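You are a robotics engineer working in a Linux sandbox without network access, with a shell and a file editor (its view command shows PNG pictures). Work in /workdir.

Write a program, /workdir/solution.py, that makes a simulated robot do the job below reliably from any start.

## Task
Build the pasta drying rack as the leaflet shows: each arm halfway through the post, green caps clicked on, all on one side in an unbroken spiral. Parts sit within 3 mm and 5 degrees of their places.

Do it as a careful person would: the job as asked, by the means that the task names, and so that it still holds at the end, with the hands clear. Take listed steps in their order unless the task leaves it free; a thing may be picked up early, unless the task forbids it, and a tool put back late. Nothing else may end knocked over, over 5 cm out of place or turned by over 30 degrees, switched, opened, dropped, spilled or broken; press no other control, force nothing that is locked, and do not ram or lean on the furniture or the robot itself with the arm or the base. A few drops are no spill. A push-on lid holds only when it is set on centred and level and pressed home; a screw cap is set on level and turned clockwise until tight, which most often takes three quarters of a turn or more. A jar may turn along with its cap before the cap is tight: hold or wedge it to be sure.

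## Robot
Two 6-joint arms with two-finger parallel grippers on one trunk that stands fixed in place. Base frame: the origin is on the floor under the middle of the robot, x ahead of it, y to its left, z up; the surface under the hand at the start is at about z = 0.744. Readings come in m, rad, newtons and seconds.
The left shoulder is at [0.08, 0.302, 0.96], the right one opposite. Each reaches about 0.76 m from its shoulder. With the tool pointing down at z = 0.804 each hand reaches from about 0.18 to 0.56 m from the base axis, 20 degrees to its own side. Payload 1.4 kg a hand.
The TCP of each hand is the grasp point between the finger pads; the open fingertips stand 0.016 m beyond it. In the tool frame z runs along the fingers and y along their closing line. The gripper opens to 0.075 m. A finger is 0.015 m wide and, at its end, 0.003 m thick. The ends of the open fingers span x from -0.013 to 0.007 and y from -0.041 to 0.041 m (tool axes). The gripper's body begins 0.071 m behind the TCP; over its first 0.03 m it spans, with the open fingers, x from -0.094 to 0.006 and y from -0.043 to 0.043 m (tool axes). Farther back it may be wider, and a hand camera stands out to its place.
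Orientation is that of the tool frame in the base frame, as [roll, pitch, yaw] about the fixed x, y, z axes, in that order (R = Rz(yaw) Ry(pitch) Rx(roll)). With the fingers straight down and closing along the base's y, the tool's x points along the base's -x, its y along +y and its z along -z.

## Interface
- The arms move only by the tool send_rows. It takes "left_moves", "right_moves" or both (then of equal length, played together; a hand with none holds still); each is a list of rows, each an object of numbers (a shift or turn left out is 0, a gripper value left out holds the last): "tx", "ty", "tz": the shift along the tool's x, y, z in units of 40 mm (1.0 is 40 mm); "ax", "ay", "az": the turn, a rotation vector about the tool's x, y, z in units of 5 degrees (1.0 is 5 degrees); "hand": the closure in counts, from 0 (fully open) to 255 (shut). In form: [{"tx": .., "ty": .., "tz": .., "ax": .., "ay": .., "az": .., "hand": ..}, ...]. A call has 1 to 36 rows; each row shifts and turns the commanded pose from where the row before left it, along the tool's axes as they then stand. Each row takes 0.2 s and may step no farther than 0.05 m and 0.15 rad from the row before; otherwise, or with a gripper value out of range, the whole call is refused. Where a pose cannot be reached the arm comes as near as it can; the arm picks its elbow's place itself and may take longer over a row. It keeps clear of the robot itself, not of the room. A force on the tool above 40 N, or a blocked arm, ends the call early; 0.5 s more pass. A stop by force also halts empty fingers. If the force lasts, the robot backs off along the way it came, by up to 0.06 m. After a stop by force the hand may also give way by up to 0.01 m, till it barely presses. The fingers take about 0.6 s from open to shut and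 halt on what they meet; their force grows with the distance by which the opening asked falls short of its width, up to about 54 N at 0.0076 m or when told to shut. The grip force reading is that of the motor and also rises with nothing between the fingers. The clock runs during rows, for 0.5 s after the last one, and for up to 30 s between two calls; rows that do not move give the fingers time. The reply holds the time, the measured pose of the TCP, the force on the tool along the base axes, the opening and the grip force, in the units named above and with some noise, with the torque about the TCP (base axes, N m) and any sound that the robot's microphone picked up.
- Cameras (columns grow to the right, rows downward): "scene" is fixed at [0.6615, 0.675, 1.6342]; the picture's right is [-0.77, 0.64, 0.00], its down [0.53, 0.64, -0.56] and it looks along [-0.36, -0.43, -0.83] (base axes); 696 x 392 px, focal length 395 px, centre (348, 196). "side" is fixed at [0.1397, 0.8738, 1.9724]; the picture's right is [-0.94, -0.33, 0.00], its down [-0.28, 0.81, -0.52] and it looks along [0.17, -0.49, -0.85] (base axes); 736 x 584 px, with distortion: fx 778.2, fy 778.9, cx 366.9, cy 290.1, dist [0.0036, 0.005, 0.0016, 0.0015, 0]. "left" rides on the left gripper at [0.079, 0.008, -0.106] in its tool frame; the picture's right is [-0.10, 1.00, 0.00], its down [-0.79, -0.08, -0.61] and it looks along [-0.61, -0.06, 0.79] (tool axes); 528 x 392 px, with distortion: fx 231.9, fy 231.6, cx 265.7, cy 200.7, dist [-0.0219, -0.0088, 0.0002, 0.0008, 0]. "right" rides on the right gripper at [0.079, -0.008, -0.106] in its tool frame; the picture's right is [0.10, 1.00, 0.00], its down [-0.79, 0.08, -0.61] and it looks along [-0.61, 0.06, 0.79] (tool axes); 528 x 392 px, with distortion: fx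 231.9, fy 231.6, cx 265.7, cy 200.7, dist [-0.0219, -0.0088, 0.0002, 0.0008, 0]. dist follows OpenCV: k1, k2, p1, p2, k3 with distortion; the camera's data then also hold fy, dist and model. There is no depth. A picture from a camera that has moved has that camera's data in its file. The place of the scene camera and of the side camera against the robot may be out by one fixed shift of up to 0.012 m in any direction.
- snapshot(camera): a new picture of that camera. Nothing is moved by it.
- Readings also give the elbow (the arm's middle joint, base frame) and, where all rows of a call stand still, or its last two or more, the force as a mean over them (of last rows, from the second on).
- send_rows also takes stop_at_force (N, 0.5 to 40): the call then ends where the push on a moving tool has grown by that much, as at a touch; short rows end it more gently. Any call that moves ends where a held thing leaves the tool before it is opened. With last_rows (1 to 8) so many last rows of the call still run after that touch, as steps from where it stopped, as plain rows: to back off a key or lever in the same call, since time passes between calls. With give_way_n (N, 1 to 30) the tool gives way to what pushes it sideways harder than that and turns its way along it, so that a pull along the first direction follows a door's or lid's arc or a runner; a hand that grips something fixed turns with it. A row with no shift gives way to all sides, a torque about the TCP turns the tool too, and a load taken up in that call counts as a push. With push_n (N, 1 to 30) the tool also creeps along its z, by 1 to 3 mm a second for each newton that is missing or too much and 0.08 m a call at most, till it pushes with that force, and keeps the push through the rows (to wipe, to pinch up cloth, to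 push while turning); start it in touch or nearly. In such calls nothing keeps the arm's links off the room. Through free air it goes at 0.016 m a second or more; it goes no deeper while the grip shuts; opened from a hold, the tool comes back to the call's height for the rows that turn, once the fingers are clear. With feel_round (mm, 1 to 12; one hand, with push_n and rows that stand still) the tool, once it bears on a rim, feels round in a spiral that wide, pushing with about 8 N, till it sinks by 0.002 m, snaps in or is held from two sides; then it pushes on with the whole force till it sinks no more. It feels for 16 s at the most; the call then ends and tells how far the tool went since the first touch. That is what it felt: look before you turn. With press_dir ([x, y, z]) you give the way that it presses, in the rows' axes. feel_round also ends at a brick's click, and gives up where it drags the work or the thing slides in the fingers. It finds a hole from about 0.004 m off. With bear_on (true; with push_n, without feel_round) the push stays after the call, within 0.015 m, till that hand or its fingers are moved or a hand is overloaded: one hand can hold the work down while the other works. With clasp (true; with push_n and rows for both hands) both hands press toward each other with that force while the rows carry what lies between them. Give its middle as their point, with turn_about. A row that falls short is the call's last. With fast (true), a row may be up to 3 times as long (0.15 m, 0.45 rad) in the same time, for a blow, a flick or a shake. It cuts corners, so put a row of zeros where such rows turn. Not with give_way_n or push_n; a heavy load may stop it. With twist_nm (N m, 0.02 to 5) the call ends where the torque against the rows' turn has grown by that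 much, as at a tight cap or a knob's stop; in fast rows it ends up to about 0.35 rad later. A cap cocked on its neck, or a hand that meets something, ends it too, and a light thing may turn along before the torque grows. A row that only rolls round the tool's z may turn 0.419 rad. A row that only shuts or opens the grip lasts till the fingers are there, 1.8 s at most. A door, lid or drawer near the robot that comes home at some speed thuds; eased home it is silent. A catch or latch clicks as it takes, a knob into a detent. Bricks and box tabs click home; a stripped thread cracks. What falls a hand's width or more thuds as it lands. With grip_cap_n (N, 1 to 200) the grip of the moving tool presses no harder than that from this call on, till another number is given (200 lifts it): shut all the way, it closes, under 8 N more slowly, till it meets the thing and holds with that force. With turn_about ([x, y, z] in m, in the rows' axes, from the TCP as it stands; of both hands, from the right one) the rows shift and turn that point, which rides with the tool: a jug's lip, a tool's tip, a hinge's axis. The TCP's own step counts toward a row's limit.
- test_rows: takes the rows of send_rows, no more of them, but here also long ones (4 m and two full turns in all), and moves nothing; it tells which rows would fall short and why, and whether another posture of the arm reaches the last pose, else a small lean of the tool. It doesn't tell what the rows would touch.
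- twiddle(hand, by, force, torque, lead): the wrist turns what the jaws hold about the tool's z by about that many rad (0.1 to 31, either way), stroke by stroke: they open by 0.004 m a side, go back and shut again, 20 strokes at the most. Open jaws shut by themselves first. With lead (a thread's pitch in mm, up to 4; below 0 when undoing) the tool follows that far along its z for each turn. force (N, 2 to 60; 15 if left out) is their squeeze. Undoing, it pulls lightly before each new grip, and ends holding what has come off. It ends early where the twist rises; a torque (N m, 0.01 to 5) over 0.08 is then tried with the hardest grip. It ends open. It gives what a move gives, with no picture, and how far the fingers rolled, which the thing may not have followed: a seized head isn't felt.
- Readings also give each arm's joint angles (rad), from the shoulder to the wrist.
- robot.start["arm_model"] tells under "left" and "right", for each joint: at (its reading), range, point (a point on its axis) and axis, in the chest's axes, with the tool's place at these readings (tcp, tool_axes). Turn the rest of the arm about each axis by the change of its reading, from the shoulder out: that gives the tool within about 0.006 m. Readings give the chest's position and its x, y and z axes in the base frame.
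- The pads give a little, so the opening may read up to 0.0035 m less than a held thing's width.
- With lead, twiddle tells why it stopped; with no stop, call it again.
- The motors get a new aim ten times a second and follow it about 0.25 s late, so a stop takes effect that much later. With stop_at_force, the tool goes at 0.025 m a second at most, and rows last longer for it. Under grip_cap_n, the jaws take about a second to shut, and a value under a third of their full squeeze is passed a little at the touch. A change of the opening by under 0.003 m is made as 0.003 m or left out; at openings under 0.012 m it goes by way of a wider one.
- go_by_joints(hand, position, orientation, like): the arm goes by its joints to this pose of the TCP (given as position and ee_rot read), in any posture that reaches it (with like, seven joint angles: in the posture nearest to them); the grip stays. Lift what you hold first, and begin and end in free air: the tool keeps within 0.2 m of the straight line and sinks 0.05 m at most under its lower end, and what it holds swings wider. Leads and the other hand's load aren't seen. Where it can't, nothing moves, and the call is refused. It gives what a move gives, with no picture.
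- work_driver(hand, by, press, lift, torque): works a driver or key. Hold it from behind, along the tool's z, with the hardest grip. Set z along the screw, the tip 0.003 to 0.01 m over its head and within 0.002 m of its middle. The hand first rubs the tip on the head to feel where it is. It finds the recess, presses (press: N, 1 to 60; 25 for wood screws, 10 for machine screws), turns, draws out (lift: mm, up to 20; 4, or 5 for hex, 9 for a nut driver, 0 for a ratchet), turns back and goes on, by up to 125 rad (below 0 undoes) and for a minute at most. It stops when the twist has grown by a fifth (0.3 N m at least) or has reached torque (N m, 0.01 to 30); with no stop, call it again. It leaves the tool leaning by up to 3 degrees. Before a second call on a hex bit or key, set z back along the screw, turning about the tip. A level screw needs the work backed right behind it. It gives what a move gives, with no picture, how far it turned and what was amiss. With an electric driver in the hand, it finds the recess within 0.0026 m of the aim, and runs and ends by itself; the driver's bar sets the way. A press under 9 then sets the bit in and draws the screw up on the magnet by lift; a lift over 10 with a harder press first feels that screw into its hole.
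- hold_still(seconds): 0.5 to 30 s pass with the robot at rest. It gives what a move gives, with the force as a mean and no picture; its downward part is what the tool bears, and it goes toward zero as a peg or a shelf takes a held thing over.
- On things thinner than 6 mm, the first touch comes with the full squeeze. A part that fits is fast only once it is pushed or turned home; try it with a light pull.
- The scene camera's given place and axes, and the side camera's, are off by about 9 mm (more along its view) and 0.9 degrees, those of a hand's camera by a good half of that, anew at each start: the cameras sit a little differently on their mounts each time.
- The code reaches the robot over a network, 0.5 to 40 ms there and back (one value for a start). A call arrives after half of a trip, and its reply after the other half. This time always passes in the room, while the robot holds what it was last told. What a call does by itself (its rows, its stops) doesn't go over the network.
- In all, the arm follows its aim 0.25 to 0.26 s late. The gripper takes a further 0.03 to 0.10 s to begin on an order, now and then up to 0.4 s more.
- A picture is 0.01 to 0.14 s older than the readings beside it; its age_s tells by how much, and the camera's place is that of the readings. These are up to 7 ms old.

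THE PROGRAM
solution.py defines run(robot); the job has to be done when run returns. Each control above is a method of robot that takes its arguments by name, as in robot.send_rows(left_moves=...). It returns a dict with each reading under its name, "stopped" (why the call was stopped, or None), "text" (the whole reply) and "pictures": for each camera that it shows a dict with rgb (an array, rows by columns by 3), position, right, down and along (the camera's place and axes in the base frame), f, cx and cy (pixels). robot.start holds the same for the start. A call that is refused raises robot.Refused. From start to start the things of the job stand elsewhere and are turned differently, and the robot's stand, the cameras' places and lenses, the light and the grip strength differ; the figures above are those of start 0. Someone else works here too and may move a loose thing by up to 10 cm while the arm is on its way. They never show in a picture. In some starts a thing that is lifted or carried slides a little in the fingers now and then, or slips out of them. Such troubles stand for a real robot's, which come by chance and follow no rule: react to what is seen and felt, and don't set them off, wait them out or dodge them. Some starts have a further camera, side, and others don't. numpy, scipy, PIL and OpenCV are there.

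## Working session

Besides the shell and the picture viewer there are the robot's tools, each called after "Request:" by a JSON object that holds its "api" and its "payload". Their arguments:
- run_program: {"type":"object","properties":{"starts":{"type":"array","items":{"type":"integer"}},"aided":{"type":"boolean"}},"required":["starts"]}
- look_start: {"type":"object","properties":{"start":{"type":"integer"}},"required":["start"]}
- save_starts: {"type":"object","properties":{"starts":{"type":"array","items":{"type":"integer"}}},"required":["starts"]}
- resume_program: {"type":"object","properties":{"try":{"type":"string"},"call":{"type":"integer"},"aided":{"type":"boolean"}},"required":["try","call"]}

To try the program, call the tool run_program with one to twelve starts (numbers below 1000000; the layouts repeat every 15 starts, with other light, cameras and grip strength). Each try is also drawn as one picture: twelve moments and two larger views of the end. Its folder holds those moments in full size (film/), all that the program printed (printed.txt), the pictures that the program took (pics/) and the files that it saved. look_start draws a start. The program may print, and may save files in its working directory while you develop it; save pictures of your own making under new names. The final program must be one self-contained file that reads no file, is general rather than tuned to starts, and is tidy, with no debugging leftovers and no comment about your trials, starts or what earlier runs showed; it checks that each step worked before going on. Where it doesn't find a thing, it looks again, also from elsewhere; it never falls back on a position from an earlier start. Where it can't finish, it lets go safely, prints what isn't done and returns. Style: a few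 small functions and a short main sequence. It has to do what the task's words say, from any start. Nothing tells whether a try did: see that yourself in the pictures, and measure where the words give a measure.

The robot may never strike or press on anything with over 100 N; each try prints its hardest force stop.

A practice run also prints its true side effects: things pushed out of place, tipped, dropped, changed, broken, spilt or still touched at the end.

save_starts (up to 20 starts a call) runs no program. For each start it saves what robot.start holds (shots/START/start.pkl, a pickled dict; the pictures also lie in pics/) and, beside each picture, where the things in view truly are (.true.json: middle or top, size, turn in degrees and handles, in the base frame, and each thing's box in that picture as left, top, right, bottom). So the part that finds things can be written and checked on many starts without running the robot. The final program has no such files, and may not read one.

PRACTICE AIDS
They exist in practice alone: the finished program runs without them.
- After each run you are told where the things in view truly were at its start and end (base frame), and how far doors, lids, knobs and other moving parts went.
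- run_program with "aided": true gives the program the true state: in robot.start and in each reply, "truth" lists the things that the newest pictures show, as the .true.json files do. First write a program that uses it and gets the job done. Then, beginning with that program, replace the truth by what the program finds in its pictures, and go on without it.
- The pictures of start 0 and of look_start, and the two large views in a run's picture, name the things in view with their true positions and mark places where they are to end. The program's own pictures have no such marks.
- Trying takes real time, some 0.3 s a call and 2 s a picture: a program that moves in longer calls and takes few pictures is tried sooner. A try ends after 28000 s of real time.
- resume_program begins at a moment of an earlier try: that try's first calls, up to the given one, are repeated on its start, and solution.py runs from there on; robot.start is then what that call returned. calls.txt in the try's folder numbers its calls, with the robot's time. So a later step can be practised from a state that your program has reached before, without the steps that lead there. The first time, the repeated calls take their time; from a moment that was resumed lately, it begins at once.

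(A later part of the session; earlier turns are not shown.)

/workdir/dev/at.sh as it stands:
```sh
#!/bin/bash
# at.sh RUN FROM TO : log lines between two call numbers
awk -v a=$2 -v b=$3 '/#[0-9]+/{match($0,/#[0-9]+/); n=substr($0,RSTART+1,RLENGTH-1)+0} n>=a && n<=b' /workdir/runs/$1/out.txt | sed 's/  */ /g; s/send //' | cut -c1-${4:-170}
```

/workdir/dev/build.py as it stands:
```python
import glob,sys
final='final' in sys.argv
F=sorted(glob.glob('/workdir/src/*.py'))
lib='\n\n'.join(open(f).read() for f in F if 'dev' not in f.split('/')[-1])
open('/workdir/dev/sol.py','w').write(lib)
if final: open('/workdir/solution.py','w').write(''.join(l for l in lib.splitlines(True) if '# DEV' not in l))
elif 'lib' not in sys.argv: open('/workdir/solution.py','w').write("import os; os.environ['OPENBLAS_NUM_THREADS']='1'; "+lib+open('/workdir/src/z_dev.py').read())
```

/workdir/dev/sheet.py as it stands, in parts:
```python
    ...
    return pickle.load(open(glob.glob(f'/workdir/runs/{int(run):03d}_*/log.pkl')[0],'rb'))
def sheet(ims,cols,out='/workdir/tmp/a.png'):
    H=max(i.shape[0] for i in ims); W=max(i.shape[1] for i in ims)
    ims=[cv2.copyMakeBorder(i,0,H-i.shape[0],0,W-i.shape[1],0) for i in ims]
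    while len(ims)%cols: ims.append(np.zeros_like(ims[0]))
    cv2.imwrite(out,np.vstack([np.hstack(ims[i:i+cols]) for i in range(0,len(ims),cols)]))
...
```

View /workdir/runs/028_start617/film.png

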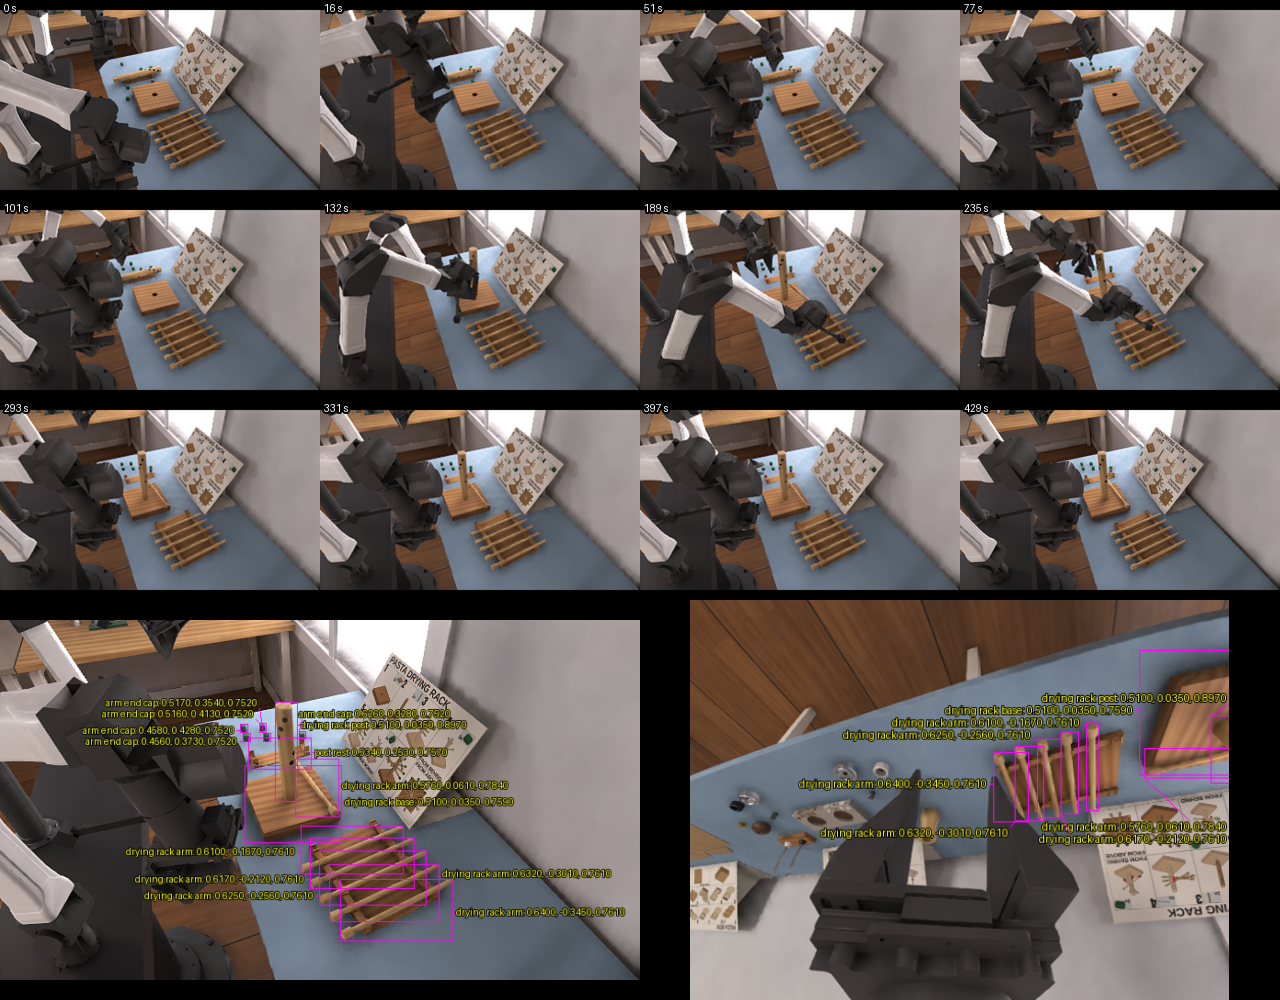

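```bash
cd /workdir && cat > dev/pics.py <<'E'
"""pics.py RUN from to [step] [cols] [scale] [camera]: sheet of the program's saved pictures -> tmp/a.png"""
import sys,glob,cv2,numpy as np,os
run,a,b=sys.argv[1],int(sys.argv[2]),int(sys.argv[3]); step=int(sys.argv[4]); cols=int(sys.argv[5]); sc=float(sys.argv[6]); cam=sys.argv[7] if len(sys.argv)>7 else ''
fs=[f for f in sorted(glob.glob(f'/workdir/runs/{run}/pics/*{cam}.png'),key=lambda f:int(os.path.basename(f).split('_')[0])) if a<=int(os.path.basename(f).split('_')[0])<=b][::step]
ims=[]
for f in fs:
    im=cv2.resize(cv2.imread(f),(int(528*sc),int(392*sc)),interpolation=cv2.INTER_AREA); cv2.putText(im,os.path.basename(f)[:-4],(3,14),0,.5,(0,255,255),1); ims.append(im)
while len(ims)%cols: ims.append(ims[0]*0)
cv2.imwrite('/workdir/tmp/a.png',np.vstack([np.hstack(ims[i:i+cols]) for i in range(0,len(ims),cols)])); print(len(fs))
E
ls runs/028_start617/pics/*.png | xargs -n1 basename | tr '\n' ' ' | sed 's/.png//g'; echo; awk '$4=="snapshot"{printf "%s:%d ",$1,$2}' runs/028_start617/calls.txt
```

```text
000_left 000_right 000_scene 000_side 006_scene 007_side 008_left 010_right 012_left 015_right 017_left 020_right 022_left 025_right 031_left 033_left 040_left 046_left 050_left 052_left 059_left 065_left 069_left 071_left 079_left 085_left 088_left 091_left 097_left 099_right 103_right 106_right 111_right 116_right 119_left 120_right 125_left 127_left 133_left 136_left 140_left 145_right 147_right 159_right 162_left 165_left 168_left 171_left 174_left 183_left 185_left 194_left 196_left 199_left 201_left 209_left 211_left 221_left 223_left 229_left 231_left 238_left 240_left 248_left 250_left 259_left 261_left 263_left 265_left 267_left 269_left 272_left 274_left 277_left 283_scene 284_side 285_left 286_right 289_left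 294_scene 295_side 296_left 297_right 300_left 305_scene 306_side 307_left 308_right 311_left 316_scene 317_side 318_left 319_right 321_left 323_right 329_left 333_scene 334_side 335_left 336_right 338_left 340_right 345_left 350_scene 351_side 352_left 353_right 355_left 357_right 362_left 
5:5 6:9 7:11 8:11 10:13 12:16 14:18 16:21 18:24 20:26 25:34 27:36 32:46 37:53 40:58 42:60 47:70 52:76 55:82 57:84 63:94 68:100 71:105 73:107 78:117 80:121 83:124 86:125 91:130 95:134 98:137 99:137 103:145 105:147 110:153 113:156 116:159 120:168 122:170 133:184 135:188 138:193 141:195 144:197 146:199 155:206 157:208 165:214 167:216 170:219 172:220 179:226 181:227 190:234 192:236 198:241 200:242 206:247 208:249 216:256 218:257 226:264 228:265 230:267 232:269 234:271 236:273 238:275 240:278 243:281 248:292 249:295 250:295 251:296 254:303 258:311 259:313 260:313 261:314 264:323 268:330 269:333 270:334 271:334 274:341 278:349 279:351 280:352 281:352 283:356 285:358 290:368 294:376 295:378 296:378 297:379 299:382 301:384 306:394 310:402 311:404 312:405 313:405 315:409 317:411 322:421 
```

```bash
cd /workdir && python3 dev/pics.py 028_start617 162 277 1 6 0.62 left
```

```text
30
```

View /workdir/tmp/a.png

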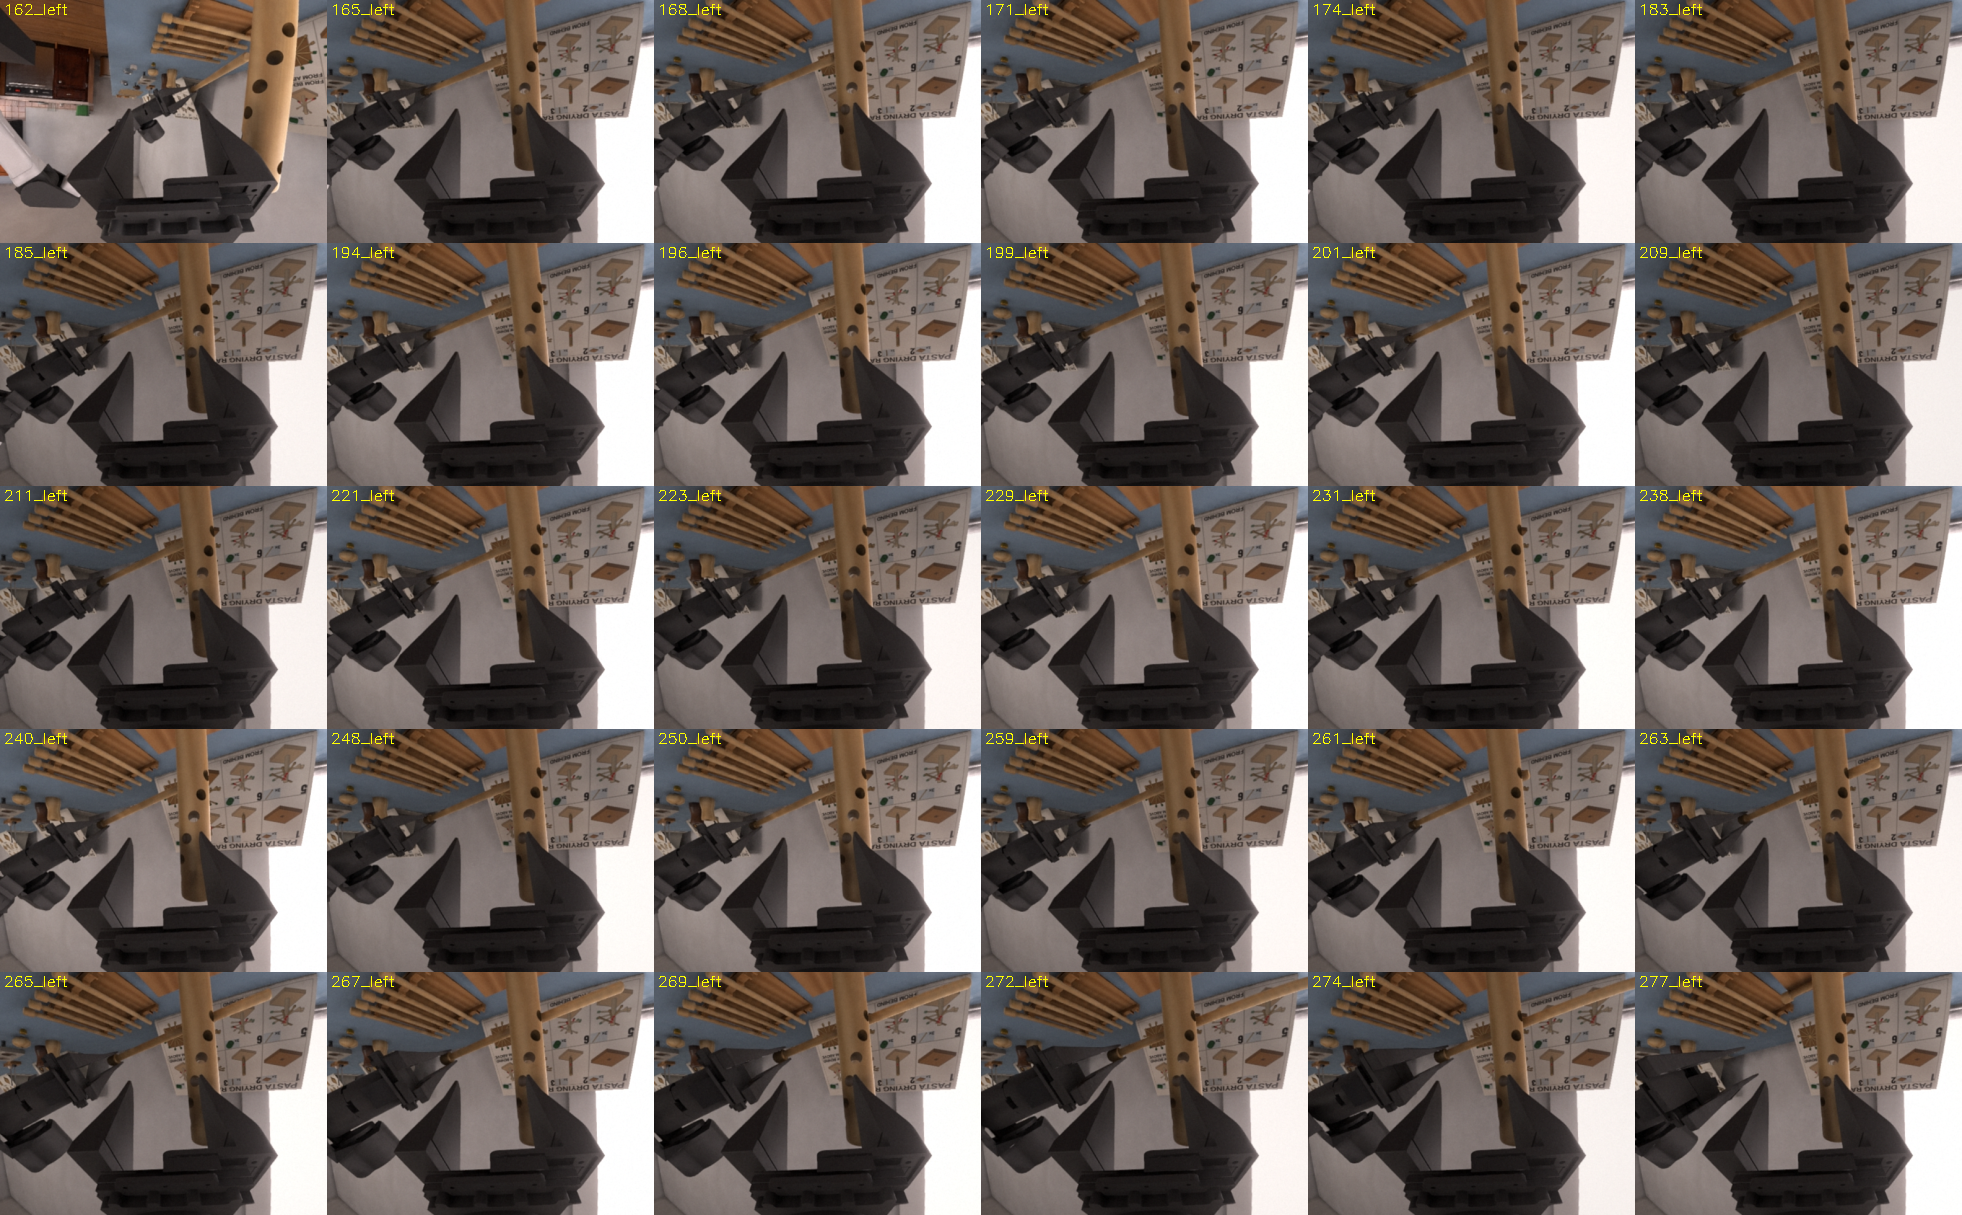

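View /workdir/runs/028_start620/film.png

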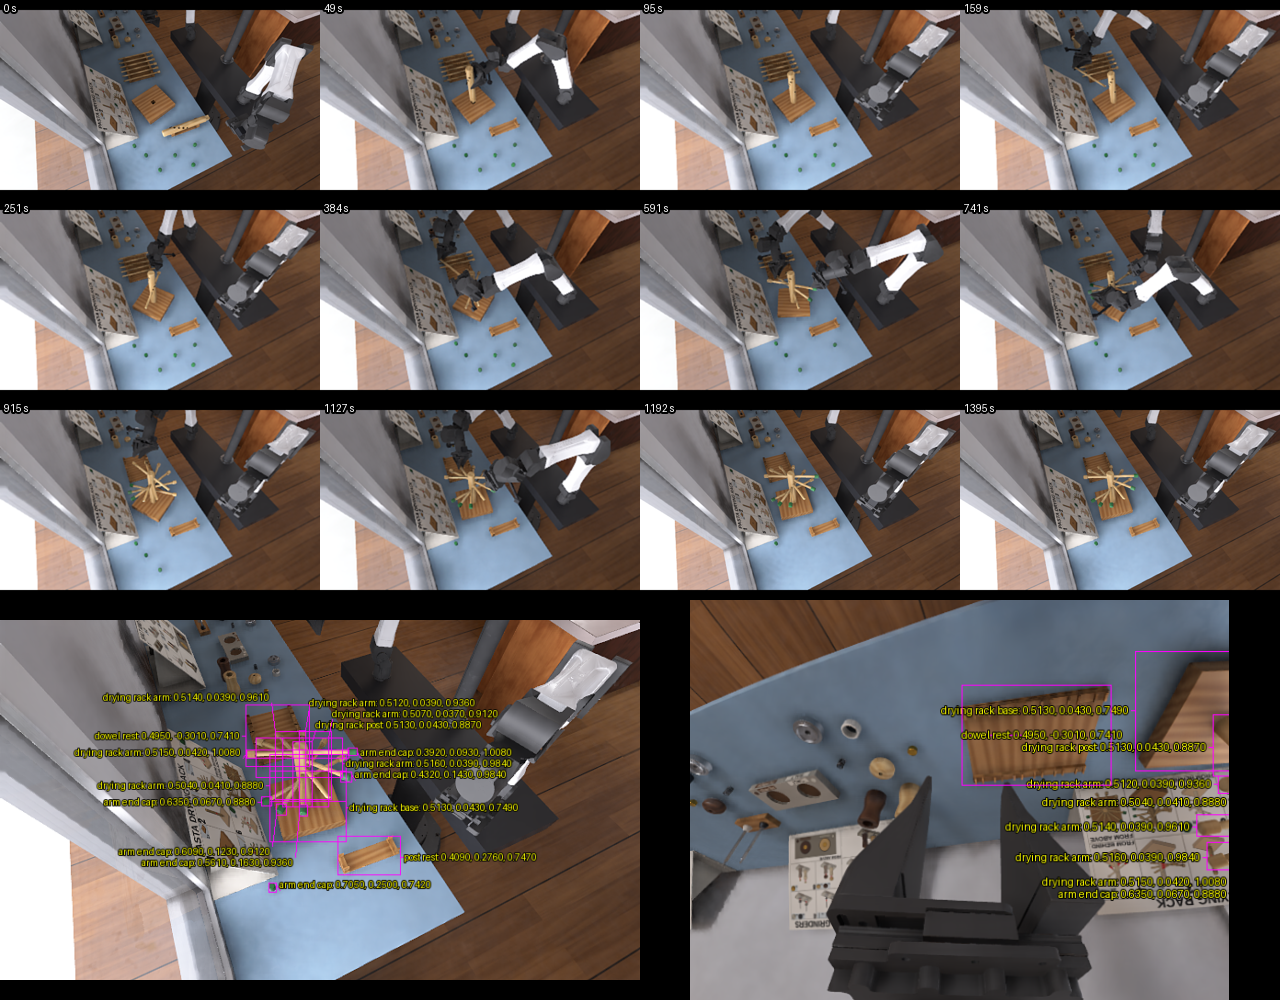

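```bash
cd /workdir && cp solution.py tmp/final_028.py && echo "LAST=6" > dev/cfg.py && python3 dev/build.py && tail -5 solution.py
```

```text
        print(f"Gave up: {setback}.")
        print("Not done:", ", ".join(" ".join([*step.__name__.split("_"), *map(str, args)]) for step, *args in to_do))
    clear_hands(rig)
import sys; sys.path.insert(0, '/workdir/dev')
import harness; harness.install(globals())
```

Request:
{"api": "run_program", "payload": {"starts": [617,620], "aided": true}}

```text
start 617: the program ran to its end; ended at 338 s after 267 calls; force stops 0; side effects: none; picture: runs/029_start617/film.png
truly, at the start (base frame, m): drying rack base middle [0.566, 0.045, 0.759], turned 1.0 degrees; drying rack post middle [0.525, 0.253, 0.774], turned -86.0 degrees; drying rack arm middle [0.602, -0.121, 0.761], turned -81.0 degrees; drying rack arm middle [0.609, -0.166, 0.761], turned -81.0 degrees; drying rack arm middle [0.616, -0.209, 0.761], turned -81.0 degrees; drying rack arm middle [0.624, -0.254, 0.761], turned -81.0 degrees; drying rack arm middle [0.631, -0.298, 0.761], turned -81.0 degrees; drying rack arm middle [0.638, -0.342, 0.761], turned -81.0 degrees; arm end cap middle [0.458, 0.428, 0.752], turned -79.0 degrees; arm end cap middle [0.626, 0.328, 0.752], turned -48.0 degrees; arm end cap middle [0.426, 0.088, 0.752], turned -4.0 degrees; arm end cap middle [0.562, 0.329, 0.752], turned -153.0 degrees; arm end cap middle [0.597, 0.189, 0.752], turned 119.0 degrees; arm end cap middle [0.447, 0.181, 0.752], turned 39.0 degrees; post rest middle [0.535, 0.253, 0.757], turned -86.0 degrees; brass grinder nut middle [0.573, -0.536, 0.749], turned -86.0 degrees
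truly, at the end (base frame, m): drying rack base middle [0.513, 0.034, 0.759], turned 1.0 degrees; drying rack post middle [0.513, 0.035, 0.897], turned -89.0 degrees; drying rack arm middle [0.514, 0.03, 0.898], turned 11.0 degrees; drying rack arm middle [0.609, -0.166, 0.761], turned -81.0 degrees; drying rack arm middle [0.616, -0.209, 0.761], turned -81.0 degrees; drying rack arm middle [0.624, -0.254, 0.761], turned -81.0 degrees; drying rack arm middle [0.631, -0.298, 0.761], turned -81.0 degrees; drying rack arm middle [0.638, -0.342, 0.761], turned -81.0 degrees; arm end cap middle [0.458, 0.428, 0.752], turned -79.0 degrees; arm end cap middle [0.626, 0.328, 0.752], turned -48.0 degrees; arm end cap middle [0.517, 0.413, 0.752], turned 40.0 degrees; arm end cap middle [0.562, 0.329, 0.752], turned -153.0 degrees; arm end cap middle [0.459, 0.374, 0.752], turned 146.0 degrees; arm end cap middle [0.515, 0.354, 0.752], turned 55.0 degrees; post rest middle [0.534, 0.254, 0.757], turned -86.0 degrees
END

start 620: the program ran to its end; ended at 213 s after 144 calls; force stops 0; side effects: none; picture: runs/029_start620/film.png
truly, at the start (base frame, m): drying rack base middle [0.515, 0.052, 0.749], turned 15.0 degrees; drying rack post middle [0.4, 0.277, 0.764], turned -93.0 degrees; drying rack arm middle [0.502, -0.189, 0.751], turned -96.0 degrees; drying rack arm middle [0.498, -0.234, 0.751], turned -96.0 degrees; drying rack arm middle [0.493, -0.278, 0.751], turned -96.0 degrees; drying rack arm middle [0.489, -0.323, 0.751], turned -96.0 degrees; drying rack arm middle [0.485, -0.367, 0.751], turned -96.0 degrees; drying rack arm middle [0.48, -0.412, 0.751], turned -96.0 degrees; arm end cap middle [0.532, 0.398, 0.742], turned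 80.0 degrees; arm end cap middle [0.676, 0.334, 0.742], turned -147.0 degrees; arm end cap middle [0.636, 0.433, 0.742], turned -166.0 degrees; arm end cap middle [0.718, 0.259, 0.742], turned 112.0 degrees; arm end cap middle [0.466, 0.481, 0.742], turned -112.0 degrees; arm end cap middle [0.405, 0.393, 0.742], turned 169.0 degrees; white burr ring middle [0.375, -0.637, 0.74], turned -90.0 degrees; pale grinder crown middle [0.475, -0.621, 0.75], turned -90.0 degrees
truly, at the end (base frame, m): drying rack base middle [0.51, 0.046, 0.749], turned 16.0 degrees; drying rack post middle [0.51, 0.046, 0.887], turned -75.0 degrees; drying rack arm middle [0.512, 0.041, 0.889], turned 21.0 degrees; drying rack arm middle [0.498, -0.234, 0.751], turned -96.0 degrees; drying rack arm middle [0.493, -0.278, 0.751], turned -96.0 degrees; drying rack arm middle [0.489, -0.323, 0.751], turned -96.0 degrees; drying rack arm middle [0.485, -0.367, 0.751], turned -96.0 degrees; drying rack arm middle [0.48, -0.412, 0.751], turned -96.0 degrees; arm end cap middle [0.532, 0.398, 0.742], turned 80.0 degrees; arm end cap middle [0.676, 0.334, 0.742], turned -147.0 degrees; arm end cap middle [0.636, 0.433, 0.742], turned -166.0 degrees; arm end cap middle [0.673, 0.241, 0.742], turned 139.0 degrees; arm end cap middle [0.466, 0.481, 0.742], turned -112.0 degrees; arm end cap middle [0.405, 0.393, 0.742], turned 169.0 degrees; drying rack leaflet middle [0.766, 0.01, 0.863], turned -92.0 degrees; dowel rest middle [0.495, -0.301, 0.741], turned -96.0 degrees
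END
```

```bash
cd /workdir && grep -n "STEP\|best take an arm\|best thread" runs/029_start617/out.txt; bash dev/at.sh 029_start617 105 270 170 | grep "see#\|dab\|SETB\|thread" | head -70; echo; bash dev/at.sh 029_start620 15 60 170 | grep -v "^ #\|settle\|find\|holes" | head -30
```

```text
1:STEP 0 look_around [] call 0 t 0 real 0
64:STEP 1 gather_caps [] call 22 t 29 real 34
121:STEP 2 mount_post [] call 68 t 100 real 124
166:STEP 3 slide_rack [] call 102 t 145 real 186
186:STEP 4 mount_first_arm [] call 116 t 162 real 207
188:  best take an arm (16, 0)
201:  best thread arm 0 (30, 3)
270:  best thread arm 0 (30, 3)
407:STEP 5 mount_arm [0] call 267 t 338 real 474
 see#105 left b:92 p:95 | b[3,6,0]y1t0 p[3,6,1]y-88t0
 see#107 left b:97 p:95 | b[3,6,0]y1t0 p[3,6,1]y-88t0
 see#113 left b:94 p:97 | b[2,4,0]y2t0 p[5,3,0]y-88t2
 see#116 left b:95 p:97 | b[3,5,0]y2t0 p[3,5,1]y-88t0
 see#120 right b:90 p:100 | b[4,5,-1]y2t0 p[3,5,1]y-88t0
 see#122 right b:90 p:100 | b[4,5,-1]y2t0 p[4,5,1]y-88t0
 best thread arm 0 (30, 3)
 see#130 right b:98 a0:88 | b[4,5,-1]y2t0 a0[3,4,0]
 see#132 left b:100 p:98 a0:99 | b[4,5,-1]y2t0 p[3,4,1]y-88t0 a0[3,5,1]
 see#135 left b:100 p:98 a0:100 | b[4,5,-1]y2t0 p[3,4,1]y-88t0 a0[2,5,0]
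 see#138 left b:100 p:98 a0:98 | b[3,5,-1]y2t0 p[3,4,1]y-88t0 a0[0,5,1]
 see#142 left b:100 p:94 a0:100 | b[1,6,-1]y2t0 p[3,4,0]y-88t2 a0[1,6,1]
 dab [-0. -0.5 -4.1] [ 0.6 -1.2 1.4] [ 1.1 -3. 8.3] [ 2.1 -2.3 3.3 1.3 0.1 -1.4]
 see#144 left b:100 p:97 a0:100 | b[2,5,-1]y2t0 p[3,4,1]y-88t0 a0[1,7,1]
 see#149 left b:100 p:96 a0:100 | b[1,6,-1]y2t0 p[4,4,0]y-88t2 a0[1,5,2]
 dab [ 0.4 0.9 -3.1] [ 1.3 -1.4 0.3] [ 1.2 -2.8 7.4] [ 0.4 -2.2 3.1 1.5 -0.2 -1.2]
 see#151 left b:100 p:99 a0:100 | b[2,5,-1]y2t0 p[3,4,1]y-88t0 a0[1,6,1]
 see#162 left b:100 p:96 a0:100 | b[1,6,-1]y2t0 p[3,4,0]y-88t2 a0[0,6,1]
 dab [-0.1 -1. -3.1] [ 0.8 -1. 2. ] [-0.7 -2.2 8.1] [-0.5 -2.1 3.7 1.2 -0.6 -0.5]
 see#164 left b:100 p:97 a0:98 | b[1,6,-1]y2t0 p[3,4,0]y-88t2 a0[2,9,0]
SETBACK Setback('arm 0 is stuck in the mouth of its hole') ['mount_first_arm', 'mount_arm', 'thread_arm']
 see#169 scene b:81 p:98 a0:99 | b[5,5,-1]y2t0 p[4,5,1]y-88t0 a0[4,2,0]
 see#170 side b:100 a0:96 | b[5,5,-1]y2t0 a0[4,2,0]
 see#171 left b:95 p:97 | b[5,5,-1]y2t0 p[4,5,1]y-88t0
 see#172 right b:100 p:100 a0:100 | b[5,5,-1]y2t0 p[4,5,1]y-88t0 a0[4,2,0]
 best thread arm 0 (30, 3)
 see#174 right b:93 a0:94 | b[5,5,-1]y2t0 a0[2,5,0]
 see#176 left b:100 p:96 a0:97 | b[4,5,-1]y2t0 p[4,5,1]y-88t0 a0[1,7,1]
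 see#179 left p:76 a0:98 | p[3,5,1]y-88t0 a0[3,5,0]
 see#182 left p:72 a0:99 | p[4,4,1]y-88t0 a0[4,5,0]
 see#190 left p:83 a0:97 | p[4,4,1]y-89t0 a0[5,5,0]
 dab [ 0.2 1. -3.1] [-0.3 -0.2 2.8] [-1.1 -0.5 12.3] [ 0.9 -0.6 11.9 -1.6 -1.5 -0.8]
 see#192 left p:83 a0:96 | p[4,4,1]y-89t0 a0[4,5,-1]
 see#194 left p:87 a0:95 | p[3,4,1]y-89t0 a0[4,4,0]
 thread -94 [ -0.5 -4.2 -95.6 -2.2 0.8 -0.9]
 see#196 left p:90 a0:98 | p[3,4,1]y-89t1 a0[3,4,0]
 thread -65 [ -1.4 -2.8 -68.4 -2.2 1.2 -0.9]
 see#198 left p:92 a0:95 | p[3,4,0]y-88t2 a0[4,6,-1]
 thread -37 [ 0.2 -0.7 -65. 0.3 1.9 -2. ]
 see#200 left p:91 a0:98 | p[3,4,0]y-89t2 a0[5,2,0]
 thread -75 [ 0.5 -2.3 -66.5 -0.9 0.4 -0.5]
 see#202 left p:91 a0:95 | p[2,4,0]y-89t2 a0[4,2,-1]
 thread -35 [ -0.4 -1.2 -53. -0.1 1.4 -1.8]
 see#204 left p:90 a0:93 | p[2,4,0]y-89t2 a0[4,2,-1]
 thread -63 [ 0.4 -2.7 -54.5 -1.3 0.6 -1.5]
 see#206 left p:92 a0:92 | p[2,5,0]y-88t2 a0[5,3,0]
 thread -24 [ 0.5 -0.8 -56.8 0.6 1.7 -3. ]
 see#208 left p:90 a0:93 | p[2,5,0]y-88t2 a0[5,0,0]
 thread -67 [ 0.7 -2.2 -57.7 -1. 0.3 -1.6]
 see#210 left p:93 a0:98 | p[2,4,0]y-89t2 a0[6,1,0]
 thread -27 [ 0.9 -1. -48.8 0.4 1.5 -2.8]
 see#212 left p:88 a0:91 | p[2,4,0]y-88t2 a0[5,-2,-1]
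 thread -59 [ 0.4 -2.3 -48.7 -1. 0.9 -1.3]
 see#214 left p:91 a0:92 | p[2,5,0]y-89t2 a0[5,2,0]
 thread -18 [ 0.4 -0.6 -46.9 0.8 2. -3.2]
 see#216 left p:89 a0:91 | p[2,4,0]y-88t2 a0[6,-1,0]
 thread -57 [ 1.2 -1.8 -49. -0.5 0.4 -2.1]
 see#218 left p:92 a0:91 | p[2,5,0]y-89t3 a0[6,1,0]
 thread -18 [ 1.2 -1.5 -46.7 0.6 2.1 -3.5]
 see#220 left p:91 a0:90 | p[2,4,0]y-88t2 a0[5,1,-1]
 thread -57 [ 0.6 -1.9 -46.5 -0.6 0.9 -2.4]
 see#222 left p:89 a0:92 | p[2,4,0]y-89t2 a0[4,3,0]
 thread -16 [ 0.1 -0.6 -44.1 0.5 1.5 -3.7]
 see#224 left p:91 a0:92 | p[2,4,0]y-88t2 a0[4,2,-1]
 thread -54 [ -0. -0.9 -45.3 -0.1 0.8 -3.1]
 see#226 left p:93 a0:91 | p[1,4,0]y-89t2 a0[5,4,0]
 thread -14 [ 0.6 -1.1 -42.7 0.3 1.8 -4. ]
 see#228 left p:93 a0:94 | p[2,4,0]y-88t2 a0[4,2,-1]
 thread -53 [ 0.7 -2.1 -44.8 -1.1 0.4 -2.8]
SETBACK Setback('arm 0 is stuck in the post') ['mount_first_arm', 'mount_arm', 'thread_arm', 'slide_arm']

 see#16 right b:89 p:83 | b[3,1,-1]y15t0 p[1,3,-1]y-93t90
 see#18 left b:100 p:100 | b[3,1,-2]y15t0 p[2,3,-2]y-93t90
 see#20 right b:86 | b[3,1,-2]y15t0
spot [505. 40.] 29 280
STEP 1 gather_caps [] call 21 t 30 real 37
STEP 2 mount_post [] call 21 t 30 real 37
 quarters [20. 20.]
 best take the post (12, 0)
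 see#24 left b:99 p:99 | b[3,-1,0]y15t0 p[3,2,0]y-93t90
 see#26 left b:98 p:93 | b[3,-1,0]y15t0 p[3,2,0]y-93t90
 best seat the post (25, 4)
 see#31 left p:90 | p[6,4,8]y-72t1
 see#33 right b:83 p:85 c3:0 | b[2,-1,1]y15t0 p[2,3,5]y-72t1
 see#36 right b:76 p:89 c3:0 | b[2,-1,1]y15t0 p[2,1,4]y-71t1
 see#39 right b:77 p:92 c3:0 | b[2,-1,1]y15t0 p[0,-1,4]y-71t1
 see#43 right b:92 p:91 c3:0 | b[0,1,1]y16t0 p[1,0,4]y-73t1
 dab [-0. -0.2 -2.6] [-1. 0.1 -0.5] [-0.5 -3. 9.6] [-3.1 0.2 9.8 0.1 0.1 0.9]
 see#47 right b:93 p:88 c3:0 | b[0,1,1]y16t0 p[2,0,4]y-73t0
post miss [-2.7 -0.1 0.8 0.1 0.6 0. ]
 see#50 left p:91 | p[0,1,4]y-73t0
 see#51 right b:73 p:87 c3:0 | b[1,0,2]y16t0 p[1,1,4]y-73t0
STEP 3 slide_rack [] call 52 t 73 real 102
 best hold the post (14, 8)
 see#55 left b:93 p:95 | b[0,1,2]y16t0 p[0,1,4]y-73t0
 see#57 left b:88 p:97 | b[0,1,2]y16t0 p[1,1,3]y-73t0
slide [-10.4 -12.5 0. ]
```

```bash
cd /workdir && bash dev/at.sh 029_start617 190 270 150 | grep -v "find\|settle" | grep -v "see#2[01]" | awk 'NR<14 || NR>46' | head -75; cd dev; python3 view.py "029_start617" "[132,135,142,176,179,206]" 3 1.25 fit >/dev/null
```

```text
 see#190 left p:83 a0:97 | p[4,4,1]y-89t0 a0[5,5,0]
 dab [ 0.2 1. -3.1] [-0.3 -0.2 2.8] [-1.1 -0.5 12.3] [ 0.9 -0.6 11.9 -1.6 -1.5 -0.8]
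 #191 t252 r n4 [ 577.7 -209.1 898.2] F [2.9, -0.1, -0.7] w 0.0186
 see#192 left p:83 a0:96 | p[4,4,1]y-89t0 a0[4,5,-1]
 #193 t254 r n6 [ 569.1 -180.2 905.9] F [1.2, -0.9, -0.8] w 0.0186
 see#194 left p:87 a0:95 | p[3,4,1]y-89t0 a0[4,4,0]
 thread -94 [ -0.5 -4.2 -95.6 -2.2 0.8 -0.9]
 #195 t256 r n6 [ 560.1 -153.7 906.5] F [-1.4, -1.5, 1.1] w 0.0186
 see#196 left p:90 a0:98 | p[3,4,1]y-89t1 a0[3,4,0]
 thread -65 [ -1.4 -2.8 -68.4 -2.2 1.2 -0.9]
 #197 t258 r n6 [ 559.2 -145.6 906. ] F [0.6, -4.6, 2.1] w 0.0186
 see#198 left p:92 a0:95 | p[3,4,0]y-88t2 a0[4,6,-1]
 thread -37 [ 0.2 -0.7 -65. 0.3 1.9 -2. ]
 see#228 left p:93 a0:94 | p[2,4,0]y-88t2 a0[4,2,-1]
 thread -53 [ 0.7 -2.1 -44.8 -1.1 0.4 -2.8]
SETBACK Setback('arm 0 is stuck in the post') ['mount_first_arm', 'mount_arm', 'thread_arm', 'slide_arm']
 #229 t287 l n1 [397. -27.4 946.7] F [-0.1, 0.8, -1.8] w 0.0679
 #230 t288 r n2 [ 552.1 -131.7 898.9] F [-0.7, -0.2, 1.4] w 0.0435
 #231 t290 r n6 [ 512.2 -144.9 923.3] F [1.6, 0.1, -0.9] w 0.0435
 #232 t294 l n15 [ 277.9 376.8 1061.3] F [0.6, 0.2, -2.3] w 0.0679
 #233 t299 r n20 [ 275.3 -378.7 1056.3] F [0.7, 0.3, -1.8] w 0.0435
 see#234 scene b:88 p:98 a0:97 | b[5,5,-1]y2t0 p[4,4,1]y-88t0
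 see#235 side b:96 | b[4,5,-1]y2t0
 see#236 left b:100 p:98 a0:99 | b[4,5,-1]y2t0 p[4,4,1]y-88t0
 see#237 right b:100 p:100 a0:94 | b[5,5,-1]y2t0 p[4,4,1]y-88t0
 #238 t301 l n1 [ 275.6 375.1 1059.5] F [0.7, 1.8, 1.7] w 0.0679
 #239 t302 go_b r n0 [ 275.2 -378.6 1056.4] F [0.9, 0.1, 0.4] w 0.0435
 #240 t303 r n1 [ 276.6 -380.1 1057.6] F [-1.2, 0.9, -2.4] w 0.0435
ARM 0 105
 best hold arm 0 (11, 0)
 #241 t304 l n2 [ 275.2 374.9 1058.4] F [0.8, 1.1, 0.8] w 0.0438
 #242 t308 l n16 [491.2 131.6 942.9] F [5.9, -0.5, 2.4] w 0.0438
 see#243 left b:97 p:99 a0:94 | b[3,6,-1]y2t0 p[3,5,1]y-88t0
 #244 t310 l n5 [491.2 117.4 922.7] F [-6.8, 2.0, -1.3] w 0.0438
 see#245 left b:100 p:97 a0:94 | b[3,6,-1]y2t0 p[3,5,1]y-88t0
 #246 t312 l n5 [496.5 103.8 902.8] F [0.6, 0.8, 2.8] w 0.0438
 #247 t313 l n2 [496.6 104.1 903.2] F [-0.4, -0.4, 0.9] w 0.0107
 #248 t317 r n15 [418.2 32.6 989. ] F [-3.3, -5.1, -0.1] w 0.0435
 see#249 right b:100 p:97 a0:84 | b[3,5,0]y2t0 p[4,4,1]y-89t0
 #250 t319 l n6 [493.2 120. 898.6] F [3.6, -6.0, -1.2] w 0.0107
 see#251 right b:100 p:90 a0:90 | b[3,5,0]y1t0 p[6,4,1]y-89t3 a0[4,4,0]
 thread -13 [ -2.7 0. -36.2 0.3 1.7 -2.1]
 #252 t321 l n5 [493.6 110.3 902. ] F [-2.5, 0.7, -0.6] w 0.0107
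 see#253 right b:100 p:97 a0:80 | b[3,5,0]y1t0 p[6,3,2]y-89t0 a0[3,4,1]
 thread -46 [ -1.2 0.8 -36.2 0.2 -0.1 -2.4]
 #254 t323 l n6 [488. 140.8 898.4] F [-2.2, -0.5, -0.6] w 0.0107
 see#255 right b:100 p:98 a0:83 | b[3,5,0]y1t0 p[5,3,2]y-89t0 a0[4,5,1]
 thread -5 [-2. 0.3 -7.5 -1.4 1.4 -2.7]
 #256 t324 l n2 [486.5 147.6 897.6] F [4.1, -0.8, 1.1] w 0.0107
 see#257 right b:100 p:96 a0:88 | b[3,5,0]y1t0 p[6,4,2]y-89t0 a0[3,4,0]
 thread 0 [-1.6 0.7 -0.9 -1.8 1.4 -2.3]
 centre -0.9
 #258 t325 l n1 [486. 146.9 897.4] F [5.3, -0.6, -0.3] w 0.0107
 #259 t326 l n1 [486.5 147.5 897.2] F [0.2, -0.5, -0.2] w 0.0107
 #260 t327 l n1 [486.7 147.8 897.1] F [0.7, 0.4, -0.5] w 0.0107
 #261 t328 l n1 [486.1 148.5 897.3] F [1.8, -1.2, 0.6] w 0.0107
 see#262 right b:100 p:98 a0:85 | b[3,5,0]y1t0 p[6,3,2]y-89t0 a0[4,4,0]
 centre 0.1
 #263 t329 l n2 [486.6 149.6 897.4] F [1.2, -0.5, 0.2] w 0.0438
 #264 t331 l n6 [478.7 181. 935.1] F [-0.1, -1.1, -1.3] w 0.0438
 see#265 right b:100 p:98 a0:87 | b[3,5,0]y1t0 p[5,3,1]y-89t0
 centre end 1.4
 #266 t335 l n16 [ 275.3 374.3 1058.9] F [1.8, -0.9, 0.2] w 0.0438
 #267 t338 r n14 [ 276.8 -380. 1054.5] F [1.9, -0.2, 1.2] w 0.0435
STEP 5 mount_arm [0] call 267 t 338 real 474
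ARM 0 104
```

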